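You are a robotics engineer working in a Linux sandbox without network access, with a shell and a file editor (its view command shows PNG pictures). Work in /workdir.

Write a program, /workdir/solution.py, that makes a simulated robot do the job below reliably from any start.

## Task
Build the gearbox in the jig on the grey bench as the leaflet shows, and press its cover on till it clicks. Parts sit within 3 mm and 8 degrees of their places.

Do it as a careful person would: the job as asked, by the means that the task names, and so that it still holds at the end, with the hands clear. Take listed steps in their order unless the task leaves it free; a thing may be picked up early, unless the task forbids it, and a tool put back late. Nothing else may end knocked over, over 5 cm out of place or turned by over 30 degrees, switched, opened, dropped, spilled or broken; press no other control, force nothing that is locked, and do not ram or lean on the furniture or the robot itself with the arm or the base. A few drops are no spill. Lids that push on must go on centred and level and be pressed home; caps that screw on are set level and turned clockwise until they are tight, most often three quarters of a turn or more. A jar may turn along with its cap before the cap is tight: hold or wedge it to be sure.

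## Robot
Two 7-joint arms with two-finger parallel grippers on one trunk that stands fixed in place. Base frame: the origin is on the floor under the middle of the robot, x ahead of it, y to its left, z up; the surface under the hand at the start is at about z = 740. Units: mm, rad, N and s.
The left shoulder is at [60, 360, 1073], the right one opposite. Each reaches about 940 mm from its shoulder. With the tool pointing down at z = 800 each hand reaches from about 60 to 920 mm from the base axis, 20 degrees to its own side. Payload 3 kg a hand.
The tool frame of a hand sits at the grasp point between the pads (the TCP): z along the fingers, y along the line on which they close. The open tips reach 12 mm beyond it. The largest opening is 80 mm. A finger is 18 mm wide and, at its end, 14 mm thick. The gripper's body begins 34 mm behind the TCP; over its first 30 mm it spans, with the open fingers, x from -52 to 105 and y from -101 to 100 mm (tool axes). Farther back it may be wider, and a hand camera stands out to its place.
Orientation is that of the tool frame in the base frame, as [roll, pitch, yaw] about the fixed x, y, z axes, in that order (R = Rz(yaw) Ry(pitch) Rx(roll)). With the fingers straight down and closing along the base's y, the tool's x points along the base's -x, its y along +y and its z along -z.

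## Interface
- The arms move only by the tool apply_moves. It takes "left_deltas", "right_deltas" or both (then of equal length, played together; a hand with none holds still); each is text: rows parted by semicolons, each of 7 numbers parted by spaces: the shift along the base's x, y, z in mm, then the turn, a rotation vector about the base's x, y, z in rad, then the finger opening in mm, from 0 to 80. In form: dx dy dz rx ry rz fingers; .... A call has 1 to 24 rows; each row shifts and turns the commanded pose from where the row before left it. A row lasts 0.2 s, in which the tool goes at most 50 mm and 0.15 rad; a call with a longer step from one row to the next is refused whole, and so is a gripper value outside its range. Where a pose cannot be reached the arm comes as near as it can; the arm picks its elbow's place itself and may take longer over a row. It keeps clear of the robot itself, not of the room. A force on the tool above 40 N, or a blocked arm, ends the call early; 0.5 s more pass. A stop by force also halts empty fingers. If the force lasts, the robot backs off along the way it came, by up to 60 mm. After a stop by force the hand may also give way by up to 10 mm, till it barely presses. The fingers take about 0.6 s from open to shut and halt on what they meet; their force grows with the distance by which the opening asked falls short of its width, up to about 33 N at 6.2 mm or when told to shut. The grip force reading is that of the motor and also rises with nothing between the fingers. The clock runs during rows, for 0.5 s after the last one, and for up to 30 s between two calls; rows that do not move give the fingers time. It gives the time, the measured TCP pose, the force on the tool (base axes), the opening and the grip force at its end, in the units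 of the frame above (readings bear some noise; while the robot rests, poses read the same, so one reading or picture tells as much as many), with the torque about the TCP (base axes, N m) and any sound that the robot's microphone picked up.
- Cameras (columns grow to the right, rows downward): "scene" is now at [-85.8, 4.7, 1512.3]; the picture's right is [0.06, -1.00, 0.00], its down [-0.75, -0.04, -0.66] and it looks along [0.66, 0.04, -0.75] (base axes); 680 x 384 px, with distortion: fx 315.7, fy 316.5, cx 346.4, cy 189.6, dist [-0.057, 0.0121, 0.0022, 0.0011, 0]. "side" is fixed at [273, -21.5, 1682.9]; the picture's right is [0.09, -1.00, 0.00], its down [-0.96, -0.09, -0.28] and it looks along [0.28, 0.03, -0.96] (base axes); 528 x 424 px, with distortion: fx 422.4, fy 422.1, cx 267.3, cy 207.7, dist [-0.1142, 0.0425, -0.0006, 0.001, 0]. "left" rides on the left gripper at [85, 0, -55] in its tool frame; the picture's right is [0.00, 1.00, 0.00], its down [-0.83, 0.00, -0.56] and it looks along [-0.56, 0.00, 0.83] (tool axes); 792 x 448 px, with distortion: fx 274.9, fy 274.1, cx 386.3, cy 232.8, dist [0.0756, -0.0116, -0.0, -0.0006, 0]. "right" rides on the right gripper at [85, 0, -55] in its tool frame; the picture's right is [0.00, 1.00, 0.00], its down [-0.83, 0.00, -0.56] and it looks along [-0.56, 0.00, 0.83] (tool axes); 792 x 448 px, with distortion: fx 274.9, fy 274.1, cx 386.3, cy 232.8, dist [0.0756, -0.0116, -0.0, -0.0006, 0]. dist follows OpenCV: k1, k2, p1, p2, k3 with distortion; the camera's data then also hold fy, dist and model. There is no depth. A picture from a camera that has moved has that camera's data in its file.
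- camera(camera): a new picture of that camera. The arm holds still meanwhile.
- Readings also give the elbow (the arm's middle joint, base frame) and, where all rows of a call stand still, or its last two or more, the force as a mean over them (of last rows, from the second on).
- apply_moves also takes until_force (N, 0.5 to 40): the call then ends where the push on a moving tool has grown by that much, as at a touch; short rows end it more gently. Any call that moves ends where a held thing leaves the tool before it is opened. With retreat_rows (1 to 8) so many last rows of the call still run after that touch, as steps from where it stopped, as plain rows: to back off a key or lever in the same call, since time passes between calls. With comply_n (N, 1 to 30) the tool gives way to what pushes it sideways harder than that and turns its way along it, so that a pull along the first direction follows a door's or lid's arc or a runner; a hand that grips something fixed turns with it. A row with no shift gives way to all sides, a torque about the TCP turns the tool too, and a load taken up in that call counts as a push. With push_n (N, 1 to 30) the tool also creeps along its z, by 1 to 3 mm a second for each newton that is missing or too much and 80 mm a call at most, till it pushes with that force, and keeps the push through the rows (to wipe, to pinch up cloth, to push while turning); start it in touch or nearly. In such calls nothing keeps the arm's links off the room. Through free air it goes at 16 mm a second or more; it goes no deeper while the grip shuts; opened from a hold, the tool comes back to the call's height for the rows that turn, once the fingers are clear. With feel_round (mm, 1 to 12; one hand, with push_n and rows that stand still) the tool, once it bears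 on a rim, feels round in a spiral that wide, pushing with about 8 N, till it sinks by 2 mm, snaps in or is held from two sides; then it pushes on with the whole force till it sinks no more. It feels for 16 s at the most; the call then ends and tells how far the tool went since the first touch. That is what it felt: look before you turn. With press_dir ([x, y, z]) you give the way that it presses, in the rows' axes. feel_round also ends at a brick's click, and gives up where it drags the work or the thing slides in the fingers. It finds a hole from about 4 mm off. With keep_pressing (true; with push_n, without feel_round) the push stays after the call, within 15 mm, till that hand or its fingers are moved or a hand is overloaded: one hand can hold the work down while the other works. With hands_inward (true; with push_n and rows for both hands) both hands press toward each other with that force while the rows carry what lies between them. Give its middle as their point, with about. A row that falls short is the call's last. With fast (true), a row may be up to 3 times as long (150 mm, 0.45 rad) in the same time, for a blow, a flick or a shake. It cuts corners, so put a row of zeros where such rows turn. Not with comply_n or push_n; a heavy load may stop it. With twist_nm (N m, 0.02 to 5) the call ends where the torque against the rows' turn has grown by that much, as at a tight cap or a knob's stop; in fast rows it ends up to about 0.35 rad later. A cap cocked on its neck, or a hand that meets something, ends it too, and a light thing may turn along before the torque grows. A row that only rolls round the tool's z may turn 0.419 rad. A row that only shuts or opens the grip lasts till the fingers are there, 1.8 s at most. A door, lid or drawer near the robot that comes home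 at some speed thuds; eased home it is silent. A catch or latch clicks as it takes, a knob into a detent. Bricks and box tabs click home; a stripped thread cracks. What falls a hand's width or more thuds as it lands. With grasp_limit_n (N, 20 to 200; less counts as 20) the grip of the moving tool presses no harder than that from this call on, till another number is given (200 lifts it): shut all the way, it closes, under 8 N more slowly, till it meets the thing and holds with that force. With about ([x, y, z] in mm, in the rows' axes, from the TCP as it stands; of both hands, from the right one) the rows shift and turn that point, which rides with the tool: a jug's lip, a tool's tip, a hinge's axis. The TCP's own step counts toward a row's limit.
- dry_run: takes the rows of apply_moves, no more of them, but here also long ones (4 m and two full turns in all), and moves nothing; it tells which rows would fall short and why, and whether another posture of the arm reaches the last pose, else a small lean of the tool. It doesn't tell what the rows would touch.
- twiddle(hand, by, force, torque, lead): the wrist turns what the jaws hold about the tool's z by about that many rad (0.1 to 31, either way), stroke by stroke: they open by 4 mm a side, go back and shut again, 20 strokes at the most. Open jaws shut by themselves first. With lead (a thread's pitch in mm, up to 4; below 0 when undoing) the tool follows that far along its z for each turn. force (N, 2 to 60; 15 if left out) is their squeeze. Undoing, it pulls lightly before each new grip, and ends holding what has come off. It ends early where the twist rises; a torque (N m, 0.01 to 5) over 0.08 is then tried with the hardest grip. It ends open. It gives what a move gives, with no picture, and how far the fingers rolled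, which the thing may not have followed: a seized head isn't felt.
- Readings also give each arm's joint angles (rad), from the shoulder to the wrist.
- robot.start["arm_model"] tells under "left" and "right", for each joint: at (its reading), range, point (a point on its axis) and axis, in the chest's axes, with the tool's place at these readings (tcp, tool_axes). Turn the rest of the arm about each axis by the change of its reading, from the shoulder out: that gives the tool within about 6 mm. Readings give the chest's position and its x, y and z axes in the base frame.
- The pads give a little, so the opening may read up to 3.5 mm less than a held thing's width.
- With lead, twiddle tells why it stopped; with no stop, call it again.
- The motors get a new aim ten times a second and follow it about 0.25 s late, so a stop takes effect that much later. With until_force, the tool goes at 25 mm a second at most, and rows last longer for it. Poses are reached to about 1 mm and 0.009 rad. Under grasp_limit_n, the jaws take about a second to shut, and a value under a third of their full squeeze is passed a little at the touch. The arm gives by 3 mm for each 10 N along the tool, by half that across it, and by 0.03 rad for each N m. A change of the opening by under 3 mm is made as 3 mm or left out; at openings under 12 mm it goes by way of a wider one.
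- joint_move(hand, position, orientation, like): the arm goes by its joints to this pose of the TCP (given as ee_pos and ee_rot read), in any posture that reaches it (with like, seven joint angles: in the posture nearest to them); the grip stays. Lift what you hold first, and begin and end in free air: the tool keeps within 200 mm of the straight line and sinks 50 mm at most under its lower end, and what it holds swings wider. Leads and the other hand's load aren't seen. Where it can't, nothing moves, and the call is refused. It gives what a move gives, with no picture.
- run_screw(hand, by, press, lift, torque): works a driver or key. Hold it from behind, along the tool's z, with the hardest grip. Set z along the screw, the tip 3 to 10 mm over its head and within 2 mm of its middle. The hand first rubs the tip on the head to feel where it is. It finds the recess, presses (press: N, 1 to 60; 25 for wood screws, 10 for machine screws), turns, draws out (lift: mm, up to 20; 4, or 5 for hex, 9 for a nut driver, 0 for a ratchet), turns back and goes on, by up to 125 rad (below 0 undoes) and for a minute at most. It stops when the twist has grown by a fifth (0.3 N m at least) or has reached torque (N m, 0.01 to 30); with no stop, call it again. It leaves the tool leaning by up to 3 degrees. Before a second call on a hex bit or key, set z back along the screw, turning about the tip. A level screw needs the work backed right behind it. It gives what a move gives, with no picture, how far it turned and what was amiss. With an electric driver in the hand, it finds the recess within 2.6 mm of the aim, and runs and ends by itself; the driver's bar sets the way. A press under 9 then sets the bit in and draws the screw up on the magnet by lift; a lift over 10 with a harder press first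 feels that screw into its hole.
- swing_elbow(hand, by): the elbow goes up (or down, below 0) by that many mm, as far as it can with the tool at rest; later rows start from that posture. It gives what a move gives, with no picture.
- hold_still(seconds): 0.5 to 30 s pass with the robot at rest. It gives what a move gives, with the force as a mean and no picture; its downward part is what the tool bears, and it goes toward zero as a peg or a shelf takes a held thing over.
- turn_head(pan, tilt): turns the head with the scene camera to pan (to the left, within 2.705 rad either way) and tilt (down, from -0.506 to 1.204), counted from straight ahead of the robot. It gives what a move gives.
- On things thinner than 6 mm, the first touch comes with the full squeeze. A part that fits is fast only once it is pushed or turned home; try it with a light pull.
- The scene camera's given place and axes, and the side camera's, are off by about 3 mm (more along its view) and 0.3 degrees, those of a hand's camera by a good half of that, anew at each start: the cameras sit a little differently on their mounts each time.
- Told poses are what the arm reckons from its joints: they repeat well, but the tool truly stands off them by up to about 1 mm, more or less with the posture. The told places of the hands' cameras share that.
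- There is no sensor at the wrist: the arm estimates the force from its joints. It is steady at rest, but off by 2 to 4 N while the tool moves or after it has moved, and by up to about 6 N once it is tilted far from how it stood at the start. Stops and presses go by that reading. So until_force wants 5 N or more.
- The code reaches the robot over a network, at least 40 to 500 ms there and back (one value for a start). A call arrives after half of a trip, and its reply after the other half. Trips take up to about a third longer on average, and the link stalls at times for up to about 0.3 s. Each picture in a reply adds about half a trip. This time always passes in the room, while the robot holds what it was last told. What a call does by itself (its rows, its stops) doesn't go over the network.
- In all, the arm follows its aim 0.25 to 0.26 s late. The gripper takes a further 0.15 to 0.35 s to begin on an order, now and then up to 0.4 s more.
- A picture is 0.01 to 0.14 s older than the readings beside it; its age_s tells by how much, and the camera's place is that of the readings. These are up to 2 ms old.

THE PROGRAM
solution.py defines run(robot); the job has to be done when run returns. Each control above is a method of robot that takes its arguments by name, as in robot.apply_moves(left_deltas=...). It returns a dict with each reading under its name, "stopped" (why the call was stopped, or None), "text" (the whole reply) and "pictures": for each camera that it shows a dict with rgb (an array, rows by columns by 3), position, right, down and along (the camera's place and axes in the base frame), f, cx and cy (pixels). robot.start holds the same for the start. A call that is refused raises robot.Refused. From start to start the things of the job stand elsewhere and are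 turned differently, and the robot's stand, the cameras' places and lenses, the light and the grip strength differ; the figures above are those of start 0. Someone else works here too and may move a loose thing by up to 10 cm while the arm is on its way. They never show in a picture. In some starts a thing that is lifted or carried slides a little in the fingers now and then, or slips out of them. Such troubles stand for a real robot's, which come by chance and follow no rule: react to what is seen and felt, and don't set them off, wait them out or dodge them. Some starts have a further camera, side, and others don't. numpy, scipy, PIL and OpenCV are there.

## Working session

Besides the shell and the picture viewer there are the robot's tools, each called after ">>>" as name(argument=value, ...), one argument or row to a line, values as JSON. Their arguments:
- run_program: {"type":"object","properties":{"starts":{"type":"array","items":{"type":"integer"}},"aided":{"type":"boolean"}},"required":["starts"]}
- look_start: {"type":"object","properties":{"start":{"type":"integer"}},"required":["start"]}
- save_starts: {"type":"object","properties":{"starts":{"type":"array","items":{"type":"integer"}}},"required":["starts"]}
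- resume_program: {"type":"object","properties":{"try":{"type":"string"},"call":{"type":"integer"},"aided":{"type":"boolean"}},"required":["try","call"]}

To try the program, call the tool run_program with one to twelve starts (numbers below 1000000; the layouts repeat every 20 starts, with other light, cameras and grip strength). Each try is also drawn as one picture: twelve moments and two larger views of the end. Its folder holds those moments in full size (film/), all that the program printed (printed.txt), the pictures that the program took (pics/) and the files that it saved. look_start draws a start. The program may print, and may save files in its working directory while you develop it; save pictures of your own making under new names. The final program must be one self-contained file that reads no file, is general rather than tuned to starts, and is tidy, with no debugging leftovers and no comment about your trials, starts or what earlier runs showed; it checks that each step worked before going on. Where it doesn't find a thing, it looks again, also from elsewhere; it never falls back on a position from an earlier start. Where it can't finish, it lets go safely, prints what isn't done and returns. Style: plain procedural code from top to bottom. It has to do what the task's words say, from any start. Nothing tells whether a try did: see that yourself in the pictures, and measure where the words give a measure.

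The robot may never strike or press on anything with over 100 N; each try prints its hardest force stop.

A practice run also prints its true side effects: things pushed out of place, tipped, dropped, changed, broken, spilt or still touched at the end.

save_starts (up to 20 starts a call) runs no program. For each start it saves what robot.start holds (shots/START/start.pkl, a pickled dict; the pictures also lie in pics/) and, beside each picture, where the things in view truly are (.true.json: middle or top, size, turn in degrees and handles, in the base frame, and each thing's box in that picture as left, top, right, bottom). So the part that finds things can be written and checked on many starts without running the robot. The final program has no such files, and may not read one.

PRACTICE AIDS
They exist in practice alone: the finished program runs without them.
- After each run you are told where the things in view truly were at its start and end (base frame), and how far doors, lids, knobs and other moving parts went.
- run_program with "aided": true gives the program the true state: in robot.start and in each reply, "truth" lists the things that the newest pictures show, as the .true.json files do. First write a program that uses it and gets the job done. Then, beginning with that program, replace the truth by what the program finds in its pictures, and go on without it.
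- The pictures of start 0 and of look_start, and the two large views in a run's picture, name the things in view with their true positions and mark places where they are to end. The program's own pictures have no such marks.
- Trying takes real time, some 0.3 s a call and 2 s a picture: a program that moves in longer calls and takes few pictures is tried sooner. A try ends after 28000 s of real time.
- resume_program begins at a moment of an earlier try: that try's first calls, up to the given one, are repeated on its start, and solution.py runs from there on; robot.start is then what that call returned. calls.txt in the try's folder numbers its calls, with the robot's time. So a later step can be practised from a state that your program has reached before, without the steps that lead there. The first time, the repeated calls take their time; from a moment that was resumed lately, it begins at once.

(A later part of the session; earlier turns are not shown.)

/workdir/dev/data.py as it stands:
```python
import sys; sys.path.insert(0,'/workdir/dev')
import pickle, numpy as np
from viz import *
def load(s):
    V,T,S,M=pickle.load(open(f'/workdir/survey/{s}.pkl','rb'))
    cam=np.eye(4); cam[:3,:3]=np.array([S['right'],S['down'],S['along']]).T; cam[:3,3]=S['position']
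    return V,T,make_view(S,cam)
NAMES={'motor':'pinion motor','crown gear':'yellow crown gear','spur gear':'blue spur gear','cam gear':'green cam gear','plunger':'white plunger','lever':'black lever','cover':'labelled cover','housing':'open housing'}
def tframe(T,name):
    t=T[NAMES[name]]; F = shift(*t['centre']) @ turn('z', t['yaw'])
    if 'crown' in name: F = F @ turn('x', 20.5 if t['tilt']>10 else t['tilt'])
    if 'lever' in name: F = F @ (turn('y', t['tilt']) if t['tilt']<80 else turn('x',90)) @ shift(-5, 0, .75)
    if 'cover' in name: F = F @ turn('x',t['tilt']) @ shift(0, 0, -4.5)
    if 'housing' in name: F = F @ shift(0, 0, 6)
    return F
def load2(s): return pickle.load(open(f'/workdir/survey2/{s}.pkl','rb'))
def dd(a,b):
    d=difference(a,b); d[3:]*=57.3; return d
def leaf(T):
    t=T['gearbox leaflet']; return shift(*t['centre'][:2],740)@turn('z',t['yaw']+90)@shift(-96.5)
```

```bash
cd /workdir; ls; ls dev; wc -l dev/*.py; cat dev/core.py
```

```text
dev
pics
runs
shots
solution.py
start0
survey
survey2
bundle.pkl
bundle.py
bundle2.py
core.py
data.py
dbg.py
e1.py
e2.py
e3.py
e4.py
e5.py
e6.py
find.py
fix.py
geo.py
lib0.py
mont.py
motion.py
plan.py
shape.py
show.py
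tune.py
viz.py
   40 dev/bundle.py
   61 dev/bundle2.py
  326 dev/core.py
   20 dev/data.py
   53 dev/dbg.py
   39 dev/e1.py
   18 dev/e2.py
   17 dev/e3.py
   31 dev/e4.py
   18 dev/e5.py
   29 dev/e6.py
  119 dev/find.py
   13 dev/fix.py
   30 dev/geo.py
   59 dev/lib0.py
   18 dev/mont.py
  175 dev/motion.py
   73 dev/plan.py
   92 dev/shape.py
   12 dev/show.py
   25 dev/tune.py
   33 dev/viz.py
 1301 total
import cv2
import numpy as np
from scipy import ndimage
from scipy.spatial import ConvexHull
from scipy.spatial.transform import Rotation


# ---------------------------------------------------------------- frames

def shift(x=0.0, y=0.0, z=0.0):
    frame = np.eye(4)
    frame[:3, 3] = x, y, z
    return frame


def spin(vector):
    frame = np.eye(4)
    frame[:3, :3] = Rotation.from_rotvec(vector).as_matrix()
    return frame


def turn(axis, degrees):
    return spin(np.radians(degrees) * np.eye(3)["xyz".index(axis)])


def inverse(frame):
    return np.linalg.inv(frame)


def carry(frame, points):
    return np.asarray(points, float) @ frame[:3, :3].T + frame[:3, 3]


def nudged(frame, step):
    """The frame shifted by step[:3] (mm) and turned by step[3:] (rad) in its own axes."""
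    return frame @ shift(*step[:3]) @ spin(step[3:])


def difference(frame, other):
    """The step that nudges frame to other."""
    between = inverse(frame) @ other
    return np.r_[between[:3, 3], Rotation.from_matrix(between[:3, :3]).as_rotvec()]


def unit(vectors):
    return vectors / np.maximum(np.linalg.norm(vectors, axis=-1, keepdims=True), 1e-9)


def heading(vector):
    return np.degrees(np.arctan2(vector[1], vector[0]))


# ---------------------------------------------------------------- shapes

def solid(colour, corners):
    """A convex piece of a model. Pieces without a colour only hide what is behind them."""
    planes = np.unique(ConvexHull(corners).equations.round(6), axis=0)
    return {"colour": colour, "corners": corners, "planes": planes}


def block(colour, xs, ys, zs):
    return solid(colour, np.array([[x, y, z] for x in xs for y in ys for z in zs], float))


def rod(colour, axis, ends, radius, flat=99.0, sides=20):
    angles = (np.arange(sides) + 0.5) * 2 * np.pi / sides
    corners = np.array([[end, radius * np.cos(a), np.clip(radius * np.sin(a), -flat, flat)]
                        for end in ends for a in angles])
    return solid(colour, corners if axis == "x" else corners[:, [1, 0, 2]])


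def gear(colour, *wheels):
    return [rod(colour, "y", ends, radius) for ends, radius in wheels] + [rod("steel", "y", (-10, 10), 0.75, sides=8)]


def placed(model, frame):
    """The model's pieces, moved by frame."""
    back = inverse(frame)
    return [{"colour": piece["colour"], "corners": carry(frame, piece["corners"]), "planes": piece["planes"] @ back}
            for piece in model]


def corners_of(model):
    return np.vstack([piece["corners"] for piece in model])


def distances(points, pieces):
    """How far each point lies outside the nearest of the pieces; below 0 it is inside."""
    return np.min([(points @ piece["planes"][:, :3].T + piece["planes"][:, 3]).max(axis=-1) for piece in pieces], axis=0)


def both_sides(colour, xs, ys, zs):
    return [block(colour, xs, side * np.array(ys), zs) for side in (1, -1)]


MODELS = {
    "motor": [rod("blue", "x", (-14.9, -10.7), 10, 7.5, 32), rod("steel", "x", (-10.7, 9.7), 10, 7.5, 32),
              rod("steel", "x", (12, 16), 2.6, sides=12)],
    "crown gear": gear("yellow", ((4.0, 6.2), 6.9), ((-5.3, 4.0), 3.2)),
    "spur gear": gear("blue", ((-4.7, -2.4), 4.9), ((-7.5, -4.7), 2.4)),
    "cam gear": gear("green", ((-7.6, -5.1), 5.85), ((-5.1, -1.5), 3.1), ((-1.5, 4.6), 4.0)),
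    "plunger": [rod("white", "x", (-15, 0), 3.8), block("white", (0, 4), (-3.4, 3.4), (-3.7, 3.5)),
                block("white", (4, 12.6), (-3.25, 3.25), (-3.7, -0.2)),
                block("white", (12.6, 15), (-3.25, 3.25), (-3.7, 2.7))],
    "lever": [rod("black", "y", (-3.2, 3.2), 3.65), block("black", (-8.5, 18.6), (-1.75, 1.75), (-1.75, 1.75)),
              block("black", (14.3, 18.6), (-1.75, 1.75), (0, 7.9)),
              block("black", (-1.8, 1.8), (-1.75, 1.75), (-9.4, 0))],
    "cover": [block("orange", (-54.9, 17.2), (-12, 12), (0, 8.5)),
              solid("orange", np.array([[x, side * y, z] for x in (10, 54.9) for side in (1, -1)
                                        for y, z in ((9.4, 0), (9.4, 4.6), (7, 8.3), (3.5, 9.4))]))],
}

# The housing's frame lies in the middle of its rim: x toward the narrow end, z up. The seats and the kit count from it.
SEATS = {"motor": shift(-37.6, 0, -3.2), "crown gear": shift(-17.5, 0, -2.2), "spur gear": shift(-9, 0, -2.2),
         "cam gear": shift(-0.5, 0, -2.2), "plunger": shift(36, 0, -6) @ turn("z", 180),
         "lever": shift(12.6, 5.2, -3), "cover": shift()}
HOUSING = [block("orange", (-54.8, 17.3), (-11.8, 11.8), (-12, 0)), block("orange", (0, 54.8), (-9.2, 9.2), (-12, 0))]
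WALLS = (both_sides("", (-54.8, 17.4), (10.8, 12), (-12, 0)) + both_sides("", (17.4, 54.8), (8.1, 9.4), (-12, 0))
         + both_sides("", (-26, 17), (8.5, 9.5), (-12, 0)))
JIG = [block("tan", (-77, 77), (-30, 30), (-20, -12)), block("tan", (-63, 63), (-21, 21), (-12, -4)),
       block("", (-56, -52), (-5.5, 5.5), (-12, 0.2)), block("", (52, 56), (-5.5, 5.5), (-12, 0.2))]
GEAR_RACK = [block("black", (-245, -105), (-60, -20), (-20, -17))] + [
    block("black", (x - 4, x + 4), (y - 0.6, y + 0.6), (-17, 2.1)) for x in (-217, -175, -133) for y in (-49, -31)]
HOLDERS = [block("tan", *sides) for sides in (
    ((110, 220), (-60, -20), (-20, -17)), ((128, 152), (-43, -37), (-17, -6.7)), ((178, 189), (-45, -35), (-17, 0)),
    ((195, 201), (-44, -36), (-17, 0)), ((115, 215), (53, 67), (-20, -17)), ((121, 129), (43, 77), (-20, -10)),
    ((201, 209), (43, 77), (-20, -10)))]
KIT = JIG + GEAR_RACK + HOLDERS

# A leaflet's frame lies in the middle of its foot, with x pointing behind it.
LEAFLET = [solid("paper", np.array([[x, y, z] for y in (-210, 210) for x, z in ((0, 5), (131, 264), (193, 5))], float))]
BENCH = 740.0
RIM = BENCH + 20


# ---------------------------------------------------------------- cameras

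DOWN = turn("y", 180)
TIP = 12.4
MOUNT = shift(85, 0, -55) @ turn("y", -34.2) @ turn("z", 90)

# Straight edges of a finger's black pad as its hand's camera sees them; y counts from the pad's face.
PAD_EDGES = [((8.9, 8.0, 9.33), (8.9, 2.0, 9.33)), ((-7.22, 0.06, 10.85), (-8.78, 0.33, 9.31)),
             ((-8.76, -0.09, 1.85), (-8.85, 0.04, -4.15)), ((-8.76, 1.25, -5.53), (-8.23, 6.75, -5.95)),
             ((-5.87, 7.92, -6.05), (4.62, 7.89, -6.11)), ((8.87, 9.34, -2.83), (8.75, 9.36, 7.26))]


def project(view, points):
    local = carry(view["from_world"], points)
    depth = np.maximum(local[..., 2], 1.0)
    x, y = local[..., 0] / depth, local[..., 1] / depth
    k1, k2, p1, p2, k3 = view["dist"]
    r2 = np.minimum(x * x + y * y, 4.0)
    k = 1 + r2 * (k1 + r2 * (k2 + r2 * k3))
    return np.stack([view["f"] * (x * k + 2 * p1 * x * y + p2 * (r2 + 2 * x * x)) + view["cx"],
                     view["fy"] * (y * k + p1 * (r2 + 2 * y * y) + 2 * p2 * x * y) + view["cy"]], -1)


def in_picture(view, pixels, margin=3):
    rows, columns = view["rgb"].shape[:2]
    return np.all((pixels >= margin) & (pixels < [columns - margin, rows - margin]), axis=-1)


def sample(image, pixels):
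    pixels = pixels.astype(np.float32)
    return cv2.remap(image, pixels[..., 0], pixels[..., 1], cv2.INTER_CUBIC)


def fingers(gap):
    return (both_sides("", (-9.3, 9.3), (gap / 2 - 0.2, gap / 2 + 14), (-6.3, 11.4))
            + both_sides("", (-11, 11), (gap / 2 + 4, gap / 2 + 28), (-34, -6.3)))


def make_view(picture, camera, blockers=()):
    view = {key: picture[key] for key in ("rgb", "f", "fy", "cx", "cy", "dist")}
    view.update(camera=camera, from_world=inverse(camera), blockers=list(blockers), maps={})
    return view


COLOUR_WEIGHTS = {"blue": (-1, 0, 1), "green": (-0.5, 1, -0.5), "yellow": (0.5, 0.5, -1), "orange": (1, -1, 0),
                  "black": (-1 / 3, -1 / 3, -1 / 3), "white": (0, 0, 1), "steel": (1 / 3, 1 / 3, 1 / 3),
                  "paper": (1 / 3, 1 / 3, 1 / 3), "tan": (0.5, 0.5, -1)}


def colour_map(view, colour):
    """A picture that is brighter on things of this colour than around them."""
    if colour not in view["maps"]:
        view["maps"][colour] = view["rgb"].astype(np.float32) @ np.array(COLOUR_WEIGHTS[colour], np.float32)
    return view["maps"][colour]


def find_edges(image, pixels, normals, reach, sign=1):
    """Where the image drops most along each normal (sign 0: changes most): offsets in pixels, and the drops."""
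    steps = np.arange(-reach - 1.5, reach + 1.6, 0.5)
    line = pixels[:, None] + steps[None, :, None] * normals[:, None]
    across = normals[:, None, ::-1] * [-1, 1]
    profile = sum(sample(image, line + k * across) for k in (-1, 0, 1)) / 3
    drop = (profile[:, :-4] + profile[:, 1:-3] - profile[:, 3:-1] - profile[:, 4:]) / 2
    drop = sign * drop if sign else np.abs(drop)
    steps = steps[2:-2]
    best = np.argmax((drop * np.exp(-0.5 * (steps / (1.2 * reach)) ** 2))[:, 1:-1], axis=1) + 1
    before, peak, after = (drop[np.arange(len(pixels)), best + k] for k in (-1, 0, 1))
    fine = np.clip(0.5 * (before - after) / np.minimum(before - 2 * peak + after, -1e-6), -1, 1)
    return steps[best] + 0.5 * fine, peak


def first_hits(pieces, origin, rays):
    """The index of the piece that each ray meets first, or -1."""
    nearest, which = np.full(len(rays), np.inf), np.full(len(rays), -1)
    for index, piece in enumerate(pieces):
        planes = piece["planes"]
        slope = rays @ planes[:, :3].T
        reach = -(planes[:, :3] @ origin + planes[:, 3]) / np.where(np.abs(slope) < 1e-12, 1e-12, slope)
        enter = np.where(slope < 0, reach, -np.inf).max(axis=1)
        hit = (enter < np.where(slope >= 0, reach, np.inf).min(axis=1)) & (enter > 0) & (enter < nearest)
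        nearest[hit], which[hit] = enter[hit], index
    return which


def outline(model, frame, view, around, spacing):
    """Points along the model's visible outline: places, normals in the picture, colours inside and outside."""
    pieces = placed(model, frame) + view["blockers"] + list(around)
    eye = view["camera"][:3, 3]
    starts, ends, owners = [], [], []
    for index, piece in enumerate(pieces[:len(model)]):
        if piece["colour"]:
            ring = cv2.convexHull(project(view, piece["corners"]).astype(np.float32), returnPoints=False).ravel()
            starts.append(piece["corners"][ring])
            ends.append(piece["corners"][np.roll(ring, -1)])
            owners += [index] * len(ring)
    starts, ends, owners = np.vstack(starts), np.vstack(ends), np.array(owners)
    lengths = np.linalg.norm(ends - starts, axis=1)
    marks = np.arange(spacing / 2, lengths.sum(), spacing)
    edge = np.searchsorted(np.cumsum(lengths), marks)
    along = unit(ends - starts)[edge]
    points = ends[edge] - along * (np.cumsum(lengths)[edge] - marks)[:, None]
    owners = owners[edge]
    middles = np.array([piece["corners"].mean(axis=0) for piece in pieces[:len(model)]])
    outward = unit(np.cross(along, points - eye))
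    outward *= np.sign(np.sum(outward * (points - middles[owners]), axis=1))[:, None]
    inside, beside, beyond = first_hits(
        pieces, eye, np.vstack([points + step * outward - eye for step in (-0.05, 0.1, 0.6)])).reshape(3, -1)
    colours = np.array([piece["colour"] for piece in pieces] + [""])
    pixels = project(view, points)
    keep = ((inside == owners) & (colours[beside] != colours[owners]) & (colours[beside] == colours[beyond])
            & in_picture(view, pixels))
    normals = unit(project(view, points + 0.01 * along) - pixels)[:, ::-1] * [-1, 1]
    normals *= np.sign(np.sum(normals * (project(view, points + 0.01 * outward) - pixels), axis=1))[:, None]
    return points[keep], normals[keep], colours[owners][keep], colours[beside][keep]


def edge_misfits(model, frame, view, around, reach, spacing):
    """For each outline point: how far off its edge is seen (px), how sure that is, and how a nudge moves it."""
    points, normals, inner, outer = outline(model, frame, view, around, spacing)
    pixels = project(view, points)
    misfits, weights = np.zeros(len(points)), np.zeros(len(points))
    for colour, other in set(zip(inner, outer)):
        chosen = (inner == colour) & (outer == other)
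        if colour != "steel":
            image, sign = colour_map(view, colour), 1
        elif other == "blue":
            image, sign = colour_map(view, other), -1
        else:
            image, sign = colour_map(view, colour), 0
        misfits[chosen], drops = find_edges(image, pixels[chosen], normals[chosen], reach, sign)
        weights[chosen] = np.clip((drops - 5) / 12, 0, 1)
    local = carry(inverse(frame), points)
    slopes = np.stack([np.sum(normals * (project(view, carry(nudged(frame, step), local)) - pixels), axis=1) / 1e-3
                       for step in 1e-3 * np.eye(6)], axis=1)
    return misfits, weights, slopes


def fit(model, guess, views, leeway, reaches=(6, 4, 2.5, 2, 2), around=(), spacing=0.6, start=None):
    """Lays the model's outline on the edges in the views.

    leeway: how far the frame may differ from the guess along (mm) and about (degrees) its own axes.
    Returns the frame and the share of the outline that lies on edges.
    """
    stiffness = np.diag(1 / (np.array(leeway, float) * np.r_[1, 1, 1, np.radians([1, 1, 1])]) ** 2)
    frame, share = guess if start is None else start, 0.0
    for reach in reaches:
        misfits, weights, slopes = map(np.concatenate, zip(*[
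            edge_misfits(model, frame, view, around, reach, spacing) for view in views]))
        if len(misfits) < 8:
            return frame, 0.0
        drift, step = difference(guess, frame), np.zeros(6)
        for width in (reach, reach / 2, reach / 4):
            trust = weights / (1 + ((misfits - slopes @ step) / width) ** 2)
            step = np.linalg.solve(slopes.T * trust @ slopes + stiffness, slopes.T * trust @ misfits - stiffness @ drift)
        frame = nudged(frame, step)
        share = np.mean(weights * (np.abs(misfits - slopes @ step) < 1.0))
    return frame, share


def pad_misfits(picture, mount, gap, reach):
    """How far the pads' edges are seen off their expected places, how sure that is, and how a nudge moves them."""
    view = make_view(picture, mount)
    starts, ends = (np.array(PAD_EDGES)[:, k] + [0, gap / 2, 0] for k in (0, 1))
    points = np.vstack(np.linspace(starts, ends, 7))
    along = np.tile(ends - starts, (7, 1))
    points, along = np.vstack([points, points * [1, -1, 1]]), np.vstack([-along, along * [1, -1, 1]])
    pixels = project(view, points)
    normals = unit(project(view, points + 0.001 * along) - pixels)[:, ::-1] * [1, -1]
    misfits, drops = find_edges(colour_map(view, "black"), pixels, normals, reach)
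    slopes = np.stack([np.sum(normals * (project(make_view(picture, nudged(mount, step)), points) - pixels), axis=1)
                       for step in 1e-3 * np.eye(6)], axis=1) / 1e-3
    return misfits, np.clip((drops - 5) / 15, 0, 1), slopes


def fit_mount(shots):
    """The camera's true place on the hand, from pictures of the fingers at known openings, and how well it fits."""
    stiffness = np.diag(0.1 / np.r_[2, 2, 5, np.radians([0.3, 0.3, 0.3])] ** 2)
    results = []
    for depth in (0, -5, 5):
        mount = MOUNT @ shift(z=depth)
        for reach in (10, 7, 4, 2, 2):
            misfits, weights, slopes = map(np.concatenate, zip(*[
                pad_misfits(picture, mount, gap, reach) for picture, gap in shots]))
            drift, step = difference(MOUNT, mount), np.zeros(6)
            for width in (reach, reach / 2, reach / 5):
                trust = weights / (1 + ((misfits - slopes @ step) / width) ** 2)
                step = np.linalg.solve(slopes.T * trust @ slopes + stiffness,
                                       slopes.T * trust @ misfits - stiffness @ drift)
            mount = nudged(mount, step)
        results.append((mount, np.mean(weights * (np.abs(misfits) < 0.6))))
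    return max(results, key=lambda result: result[1])
```

```bash
cd /workdir; cat dev/find.py; cat dev/plan.py
```

```text
# ---------------------------------------------------------------- finding things

# Lowest and highest brightness, red over green and blue over green, all counted against the grey of the bench.
COLOUR_RANGES = {"blue": ((0.2, 0, 1.3), (2, 0.9, 99)), "green": ((0.2, 0, 0), (2, 0.72, 0.85)),
                 "yellow": ((0.3, 1.1, 0), (2, 1.55, 0.5)), "orange": ((0.3, 1.7, 0), (2, 99, 0.8)),
                 "white": ((1.25, 0.9, 0.9), (9, 1.1, 1.1)), "black": ((0, 0.8, 0.8), (0.52, 1.2, 1.25))}

# The ways in which each part may lie, as turns about its x and y.
POSTURES = {"motor": [(0, 0)], "crown gear": [(20.5, 0), (0, 0), (-58, 0)], "spur gear": [(0, 0), (-18.5, 0), (38, 0)],
            "cam gear": [(0, 0), (-11, 0), (65, 0)], "plunger": [(0, 0), (90, 0), (-90, 0), (180, 0)],
            "lever": [(0, 25), (0, 0), (0, 50), (90, 0), (-90, 0), (180, -15)], "cover": [(0, 0), (30, 0), (-30, 0)]}


def colour_marks(view, colour, known):
    """2 on pixels of this colour, 0 on those that the fingers or known things of this colour cover, else 1."""
    light = view["rgb"] / np.median(view["rgb"], axis=(0, 1)) + 1e-3
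    traits = np.dstack([light.mean(axis=2), light[..., 0] / light[..., 1], light[..., 2] / light[..., 1]])
    marks = 1 + cv2.inRange(traits, *COLOUR_RANGES[colour]) // 255
    for piece in view["blockers"] + [piece for piece in known if piece["colour"] == colour]:
        ring = cv2.convexHull(project(view, piece["corners"]).round().astype(np.int32))
        cv2.fillConvexPoly(marks, ring, 0)
        cv2.polylines(marks, [ring], True, 0, 5)
    return marks


def blobs(colour, views, middle, reach, step, known):
    """Clouds of points just above the bench that have this colour in most views that show them."""
    lines = [np.arange(-half, half, step) + centre for centre, half in zip(middle, reach)]
    grid = np.stack(np.meshgrid(*lines, np.arange(BENCH + 2, RIM + 6, 3), indexing="ij"), -1).astype(np.float32)
    flat = grid.reshape(len(grid), -1, 3)
    seen, votes = np.zeros((2, *flat.shape[:2]), np.uint8)
    for view in views:
        marks = cv2.dilate(colour_marks(view, colour, known), np.ones((3, 3), np.uint8))
        found = cv2.remap(marks, project(view, flat).astype(np.float32), None, cv2.INTER_NEAREST)
        seen += found > 0
        votes += found > 1
    labels, _ = ndimage.label(((votes >= 2) & (votes >= 0.7 * seen)).reshape(grid.shape[:3]), np.ones((3, 3, 3)))
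    return [grid[box][labels[box] == index + 1].astype(float) for index, box in enumerate(ndimage.find_objects(labels))]


def long_axis(cloud):
    return np.linalg.eigh(np.cov(cloud[:, :2].T, bias=True))[1][:, -1]


def best_views(views, point, count):
    """The nearest views that show the point."""
    eyes = [view["camera"][:3, 3] for view in views]
    showing = [(np.linalg.norm(point - eye), index) for index, (view, eye) in enumerate(zip(views, eyes))
               if in_picture(view, project(view, point), 15) and first_hits(view["blockers"], eye, [point - eye])[0] < 0]
    return [views[index] for _, index in sorted(showing)[:count]]


def find_leaflets(head_view, views):
    """The frames of the two leaflets: where a bright sheet of their size best stands out from the bench."""
    rim = [(0, y, 5) for y in np.linspace(-195, 195, 14)] + [(x, y, 5 + 2 * x) for y in (-210, 210) for x in (10, 20, 30)]
    inward = np.array([(2.7, 0, 5.4)] * 14 + [(0, 6, 0)] * 3 + [(0, -6, 0)] * 3)
    feet = np.stack(np.meshgrid(np.arange(600, 1050, 5), np.arange(-950, 700, 8), [BENCH]), -1).reshape(-1, 1, 3)
    yaws, scores = np.arange(-24, 25, 2), []
    for yaw in yaws:
        inner, outer = (sample(colour_map(head_view, "paper"), project(head_view, feet + carry(turn("z", yaw), rim + step)))
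                        for step in (inward, -inward))
        scores.append(np.clip(inner - outer, -10, 25).mean(axis=1) * (outer.min(axis=1) > 0))
    scores, frames = np.array(scores), []
    for _ in range(2):
        which, where = np.unravel_index(np.argmax(scores), scores.shape)
        guess = shift(*feet[where, 0]) @ turn("z", yaws[which])
        if scores.max() > 10:
            frames.append(fit(LEAFLET, guess, [head_view] + views, (10, 10, 0.1, 0.1, 0.1, 3), (5, 3, 2), spacing=8)[0])
        scores[:, np.abs(feet[:, 0, 1] - guess[1, 3]) < 400] = 0
    return frames


def find_kit(views):
    """The frame of the jig with its holders, and how well it fits."""
    results = [(None, 0.0)]
    for cloud in blobs("orange", views, (620, 0), (250, 450), 3, []):
        middle, along = cloud.mean(axis=0), long_axis(cloud)
        lengths = (cloud[:, :2] - middle[:2]) @ along
        if 90 < np.ptp(lengths) < 150:
            for way in (along, -along):
                guess = shift(*middle[:2] + along * (lengths.min() + lengths.max()) / 2, RIM) @ turn("z", heading(way))
                results.append(fit(KIT + HOUSING, guess, views, (9, 9, 0.1, 0.1, 0.1, 5), (10, 8, 5, 3, 2), spacing=5))
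    return max(results, key=lambda result: result[1])


def pose_in(name, cloud, views, around):
    """The part's pose that best explains a cloud of its colour, and how well it does."""
    model = MODELS[name]
    coloured = corners_of([piece for piece in model if piece["colour"] == model[0]["colour"]])
    centre, middle = ((points.min(axis=0) + points.max(axis=0)) / 2 for points in (coloured, cloud))
    views = best_views(views, middle, 3)
    if len(views) < 2:
        return None, 0.0
    wide = 4 * views[0]["f"] / np.linalg.norm(middle - views[0]["camera"][:3, 3])
    tilt = 0.3 if name == "motor" else 8
    rough = []
    for roll, pitch in POSTURES[name]:
        for yaw in heading(long_axis(cloud)) + np.arange(0, 360, 180 if name == "cover" else 30):
            guess = shift(*middle) @ turn("z", yaw) @ turn("y", pitch) @ turn("x", roll) @ shift(*-centre)
            rough.append(fit(model, guess, views, (5, 5, 5, tilt, tilt, 20), (wide, wide, wide / 2, 3), around, 1.5))
    rough.sort(key=lambda result: -result[1])
    results = [fit(model, frame, views, (3, 3, 3, tilt, tilt, 10), (4, 3, 2, 2), around) for frame, _ in rough[:5]]
    results = [result for result in results if carry(result[0], corners_of(model))[:, 2].min() > BENCH - 4]
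    return max(results + [(None, 0.0)], key=lambda result: result[1])


def find_part(name, views, middle, reach, known):
    """The poses, best first, at which the views may show the part within reach of middle, each with how well it fits."""
    model = MODELS[name]
    size = np.ptp(corners_of(model), axis=0).max()
    step = 1.0 if max(reach) < 100 else 2.0
    results = []
    for cloud in blobs(model[0]["colour"], views, middle, reach, step, known):
        extent = np.ptp(cloud[:, :2], axis=0).max()
        if len(cloud) * step ** 2 > 60 and size / 4 < extent < 1.2 * size + 16:
            results.append(pose_in(name, cloud, views, known))
    return sorted((result for result in results if result[1] > 0), key=lambda result: -result[1])


# ---------------------------------------------------------------- room for the hand

state = {}


def skin(xs, ys, zs, spacing, margin):
    """Points all over a box, each with the distance that it is to keep from things."""
    lines = [np.linspace(low, high, int((high - low) / spacing) + 2) for low, high in (xs, ys, zs)]
    grid = np.stack(np.meshgrid(*lines), -1).reshape(-1, 3)
    grid = grid[np.any((grid == grid.min(axis=0)) | (grid == grid.max(axis=0)), axis=1)]
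    return np.c_[grid, np.full(len(grid), margin)]


FINGER_SKIN = np.vstack([skin((-9.2, 9.2), (0, 14), (-6, TIP), 2, 0), skin((-11, 11), (4, 28), (-34, -6), 5, 1.5)])
BODY_SKIN = np.vstack([skin((-31, 31), (-70, 70), (-105, -34), 10, 5), skin((-22, 22), (-101, 101), (-105, -34), 10, 5),
                       skin((-53, -28), (-18, 18), (-78, -42), 10, 5), skin((31, 110), (-22, 22), (-80, -45), 10, 5),
                       skin((-50, 50), (-50, 50), (-270, -105), 20, 8)])
SHOULDERS = {"left": np.array([60.0, 360.0, 1073.0]), "right": np.array([60.0, -360.0, 1073.0])}


def room(frame, gaps, pieces):
    """How many mm (5 at most) the hand has to spare at this pose, with the fingers at any of these openings."""
    points = np.vstack([(FINGER_SKIN + [0, gap / 2, 0, 0]) * [1, side, 1, 1] for gap in gaps for side in (1, -1)]
                       + [BODY_SKIN])
    places = carry(frame, points[:, :3])
    least = min(5.0, np.min(places[:, 2] - points[:, 3]) - BENCH)
    for piece in pieces:
        near = places[:, 2] < piece["corners"][:, 2].max() + 13
        if near.any():
            distances = (places[near] @ piece["planes"][:, :3].T + piece["planes"][:, 3]).max(axis=1)
            least = min(least, np.min(distances - points[near, 3]))
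    return least


def wrist_angle(hand, frame):
    """How far the wrist is turned from the middle of its range at this pose, in degrees."""
    bearing = heading(frame[:3, 3] - SHOULDERS[hand])
    return (heading(frame[:3, 1]) - 90 - bearing + 45 * np.sign(SHOULDERS[hand][1]) + 180) % 360 - 180


def strain(hand, frame):
    """0 for an easy pose, 1 where the arm's reach or the wrist's range ends."""
    x, y, z = carry(inverse(frame), SHOULDERS[hand])
    stretch = np.hypot(np.hypot(x, y) - 88, z + 207)
    return max(0.0, (stretch - 640) / 70, (abs(wrist_angle(hand, frame)) - 110) / 42)


def obstacles(without=None):
    """All that is known to stand on the bench."""
    pieces = list(state["surroundings"])
    if "housing" in state:
        pieces += placed(HOUSING, state["housing"])
    for name, frame in state["parts"].items():
        if name != without:
            pieces += placed(MODELS[name], frame)
    return pieces


# ---------------------------------------------------------------- choosing a grip

# pivots: where the grip is centred; tips: where the fingertips' middle lies from there; drop: the fall into the seat.
GRIPS = {
    "motor": {"pivots": [(-2, 0, 0)], "tips": (0, 0, -2), "width": 20, "drop": 6.0},
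    "crown gear": {"pivots": [(0, 5.1, 0)], "tips": (2, 0, 3.6), "width": 2.2, "drop": 3.4},
    "spur gear": {"pivots": [(0, -3.55, 0)], "tips": (2, 0, 2.8), "width": 2.3, "drop": 4.5},
    "cam gear": {"pivots": [(0, -1.5, 0)], "tips": (2, 0, 2.4), "width": 12.2, "drop": 3.4},
    "plunger": {"pivots": [(2, 0, 0)], "tips": (0, 0, -0.5), "width": 7.5, "drop": 7.3},
    "lever": {"pivots": [(0, 0, 0)], "tips": (0, 0, -0.5), "width": 6.4, "drop": 4.3},
    "cover": {"pivots": [(-3, 0, 1.5), (-25, 0, 1.5), (-42, 0, 1.5), (-3, 0, 3.5), (-25, 0, 3.5), (-42, 0, 3.5)],
              "tips": (0, 0, 0), "width": 24, "drop": 3.0},
}
```

```bash
cd /workdir; cat dev/motion.py; cat dev/e6.py; cat /tmp/p.py
```

```text
# ---------------------------------------------------------------- moving

def tool(hand):
    frame = shift(*state["readings"][hand + "_ee_pos"])
    frame[:3, :3] = Rotation.from_euler("xyz", state["readings"][hand + "_ee_rot"]).as_matrix()
    return frame


def opening(hand):
    return state["readings"][hand + "_finger_gap"]


def upright(x, y, z, yaw=0.0):
    return shift(x, y, z) @ turn("z", yaw) @ DOWN


def steps(start, end, pace):
    """The straight way from start to end in equal steps: their count, and the shift and turn of each."""
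    travel = end[:3, 3] - start[:3, 3]
    twist = Rotation.from_matrix(end[:3, :3] @ start[:3, :3].T).as_rotvec()
    count = int(max(1, np.ceil(np.linalg.norm(travel) / pace), np.ceil(np.linalg.norm(twist) / 0.14)))
    return count, travel / count, twist / count


def play(hand, rows, **options):
    for first in range(0, len(rows), 24):
        text = "; ".join(" ".join("%.5f" % value for value in row) for row in rows[first:first + 24])
        state["readings"] = state["robot"].apply_moves(**{hand + "_deltas": text}, **options)
        if state["readings"]["stopped"]:
            return False
    return True


def go(hand, *frames, pace=40.0, **options):
    """Moves through the frames in straight lines. Returns whether the hand got there unhindered."""
    rows, start, gap = [], state["aim"][hand], state["gap"][hand]
    if np.any(np.abs(difference(start, tool(hand))) > [1.5] * 3 + [0.015] * 3):
        start = tool(hand)
    for frame in frames:
        count, travel, twist = steps(start, frame, pace)
        rows += [[*travel, *twist, gap]] * count + [[0] * 6 + [gap]]
        start = frame
    arrived = play(hand, rows, **options) and np.all(np.abs(difference(start, tool(hand))) < [4] * 3 + [0.04] * 3)
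    state["aim"][hand] = start if arrived else tool(hand)
    return arrived


def grip(hand, gap):
    state["gap"][hand] = gap
    play(hand, [[0] * 6 + [gap]] * 2)
    return opening(hand)


def settle(hand, held, goal, within):
    """Brings held (a frame in the tool's axes) to goal, to within so many mm along the goal's axes.

    The joints move in small steps, so slightly different aims are tried till one lands well.
    """
    bias = np.zeros(6)
    for attempt in range(40):
        dither = state["random"].uniform(-1, 1, 6) * [0.2, 0.2, 0.2, 0.005, 0.005, 0.005] * (attempt > 0)
        if not go(hand, nudged(goal, bias + dither) @ inverse(held), pace=8):
            return False
        error = difference(goal, tool(hand) @ held)
        if np.all(np.abs(error[:3]) <= np.array(within) * (1 + attempt / 25)):
            return True
        bias = np.clip(bias - error / (attempt + 3), *np.outer([-1, 1], [1.5] * 3 + [0.015] * 3))
    return False


def swing(hand, start, end):
    """Frames on the way from start to end, such that the wrist turns within its range."""
    first, last = wrist_angle(hand, start), wrist_angle(hand, end)
    frames = []
    for share in (1 / 3, 2 / 3):
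        frame = shift(*(start[:3, 3] + share * (end[:3, 3] - start[:3, 3]))) @ DOWN
        frames.append(frame @ turn("z", wrist_angle(hand, frame) - first - share * (last - first)))
    return (frames if abs(last - first) > 120 else []) + [end]


def way_room(hand, frames, pieces):
    """The least room that the hand has on its way through the frames."""
    least, start = 5.0, tool(hand)
    for frame in frames:
        count, travel, twist = steps(start, frame, 20)
        for k in range(1, count + 1):
            between = spin(k * twist) @ start
            between[:3, 3] = start[:3, 3] + k * travel
            least = min(least, room(between, [state["gap"][hand]], pieces))
        start = frame
    return least


def travel(hand, goal, without=None):
    """Goes to goal over the things on the bench, drawing back from tall ones where it has to."""
    start, pieces, ways = tool(hand), obstacles(without), []
    for back, height in ((0, 800), (0, 830), (50, 830), (100, 850), (170, 880)):
        up, over = (shift(z=max(0.0, height - frame[2, 3])) @ frame for frame in (start, goal))
        frames = [up, shift(-back) @ up] + swing(hand, shift(-back) @ up, shift(-back) @ over) + [over, goal]
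        frames = [frame for frame, last in zip(frames, [start] + frames) if np.abs(frame - last).max() > 1e-6]
        ways.append((way_room(hand, frames, pieces), frames))
        if ways[-1][0] >= min(5.0, room(goal, [state["gap"][hand]], pieces)) - 0.5:
            break
    least, frames = max(ways, key=lambda way: way[0])
    return least > -2 and go(hand, *frames)


def park(hand):
    return travel(hand, upright(400, 500 * np.sign(SHOULDERS[hand][1]), 1000))


# ---------------------------------------------------------------- looking

def take_picture(camera):
    return state["robot"].camera(camera=camera)["pictures"][camera]


def look(hand):
    return make_view(take_picture(hand), tool(hand) @ state["mount"][hand], placed(fingers(opening(hand)), tool(hand)))


def look_from_head(pan, tilt):
    state["readings"] = state["robot"].turn_head(pan=pan, tilt=tilt)
    picture = take_picture("scene")
    camera = shift(*picture["position"])
    camera[:3, :3] = np.transpose([picture["right"], picture["down"], picture["along"]])
    return make_view(picture, camera)


def calibrate(hand):
    shots = []
    for gap in (25, 80):
        grip(hand, gap)
        shots.append((take_picture(hand), opening(hand)))
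    state["mount"][hand], share = fit_mount(shots)
    return share


def survey(x, offset):
    """Pictures of the whole work area from both hands."""
    views = []
    for hand, side in (("left", 1), ("right", -1)):
        grip(hand, 80)
        for y in (400, 280, 160, 40):
            if travel(hand, shift(x, side * (y + offset), 890) @ turn("y", 15) @ DOWN):
                views.append(look(hand))
        park(hand)
    return views


def viewpoints(hand, spot, yaw, spread=40):
    """Three poses from which the hand sees the spot closely, turned as nearly to yaw as there is room for."""
    pieces = obstacles()
    choices = sorted((abs(twist) / 30 + back / 20 + rise / 15, twist, back, rise)
                     for twist in range(-150, 181, 30) for back in (0, 25, 50) for rise in (0, 25))
    for _, twist, back, rise in choices:
        frames = [shift(*spot[:2], max(spot[2], BENCH + 12) + 35 + rise) @ turn("z", yaw + twist)
                  @ shift(x - back, y) @ DOWN for x, y in ((0, -spread), (0, spread), (15, 0))]
        if all(strain(hand, frame) < 1 and room(frame, [80], pieces) > 3 for frame in frames):
            return frames
    return []


def look_round(hand, spot, yaw, spread=40):
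    grip(hand, 80)
    return [look(hand) for frame in viewpoints(hand, spot, yaw, spread) if travel(hand, frame)]


def begin(robot):
    state.clear()
    state.update(robot=robot, readings=robot.start, gap={"left": 80.0, "right": 80.0}, mount={}, parts={},
                 surroundings=[], random=np.random.default_rng(0))
    state["aim"] = {hand: tool(hand) for hand in SHOULDERS}

import pickle, time
np.set_printoptions(precision=2, suppress=True, linewidth=170)
T = {}
def take_picture(camera):
    r = state["robot"].camera(camera=camera)
    for t in r.get('truth', []): T[t['name']] = t
    return r["pictures"][camera]
NAMES={'motor':'pinion motor','crown gear':'yellow crown gear','spur gear':'blue spur gear','cam gear':'green cam gear','plunger':'white plunger','lever':'black lever','cover':'labelled cover','housing':'open housing'}
def run(robot):
    begin(robot)
    for h, s in (('left', 1), ('right', -1)): go(h, upright(400, s * 420, 1000))
    for h, s in (('left', 1), ('right', -1)):
        go(h, upright(400, s * 420, 850)); calibrate(h); park(h)
    S = look_from_head(-0.15, 0.8)
    V = survey(560, 0)
    t = T['gearbox leaflet']; L = shift(*t['centre'][:2], 740) @ turn('z', t['yaw'] + 90) @ shift(-99)
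    H = shift(*T['open housing']['centre'][:2], 760) @ turn('z', -90)
    state['housing'] = H; state['surroundings'] = placed(LEAFLET, L) + placed(KIT + [block('', (315, 900), (-120, 135), (-20, 16))], H)
    C = {}
    for h in ('left', 'right'):
        for n in MODELS:
            t = T[NAMES[n]]; p = np.array(t['centre'])
            if (p[1] > 0) == (h == 'left'):
                yaw = min((t['yaw'], t['yaw'] + 180), key=lambda y: abs(wrist_angle(h, upright(*p, y))))
                C[n] = look_round(h, p, yaw)
                if len(C[n]) < 3: print(n, 'views', len(C[n]), state['readings']['stopped'])
        park(h)
    pickle.dump((V, T, S, C), open('survey.pkl', 'wb'))
import sys; sys.path.insert(0,'/workdir/dev')
from data import *
import time
state={}
exec(open('/workdir/dev/plan.py').read())
def leaf(T):
    t=T['gearbox leaflet']; return shift(*t['centre'][:2],740)@turn('z',t['yaw']+90)@shift(-96.5)
for s in range(20):
    V,T,S=load(s)
    H=tframe(T,'housing'); state['housing']=H
    state['surroundings']=placed(LEAFLET,leaf(T)@shift(-3))+placed([block('',(315,900),(-120,135),(-20,16))],H)
    state['parts']={n:tframe(T,n) for n in MODELS}
    out=[]
    t0=time.time()
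    for n,g in GRIPS.items():
        F=state['parts'][n]; W=obstacles(n); best=[];picks=[]
        gearish='gear' in n
        for pv in g['pivots']:
          for pitch in (0,12,-12,24,-24):
            for roll in ((0,-10,-20) if n=='crown gear' else (0,6,-6,12,-12) if n=='cover' else (0,)):
              for flip in (0,180):
                tail=shift(*g['tips'])@shift(z=TIP)@turn('z',flip)@DOWN
                G=shift(*pv)@turn('y',pitch)@turn('x',roll)@tail
                P=F@G; Q=H@SEATS[n]@shift(z=g['drop'])@(shift(*pv)@tail if gearish else G)
                hs=[h for h in SHOULDERS if strain(h,P)<1]
                if not hs: continue
                r=room(P,(g['width'],g['width']+6),W)
                if r<0: continue
                picks.append((abs(pitch)+abs(roll),pv,pitch,roll,flip,round(r,1)))
                for h in hs:
                    if strain(h,Q)<1:
                        r2=room(Q,(g['width'],g['width']+6),W)
                        if r2>-.05: best.append((abs(pitch)+abs(roll),-round(r,1),pv,pitch,roll,flip,h,round(r2,1),round(strain(h,P),1),round(strain(h,Q),1)))
        best.sort()
        if not best: out.append(f'\n    {n}: NO DIRECT, picks {sorted(picks)[:2]}')
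        elif best[0][0]>0 or max(best[0][-2:])>.7: out.append(f'\n    {n}: {best[0]}')
        state['parts'][n]=H@SEATS[n]
    print(s,round(time.time()-t0,1),''.join(out))
```

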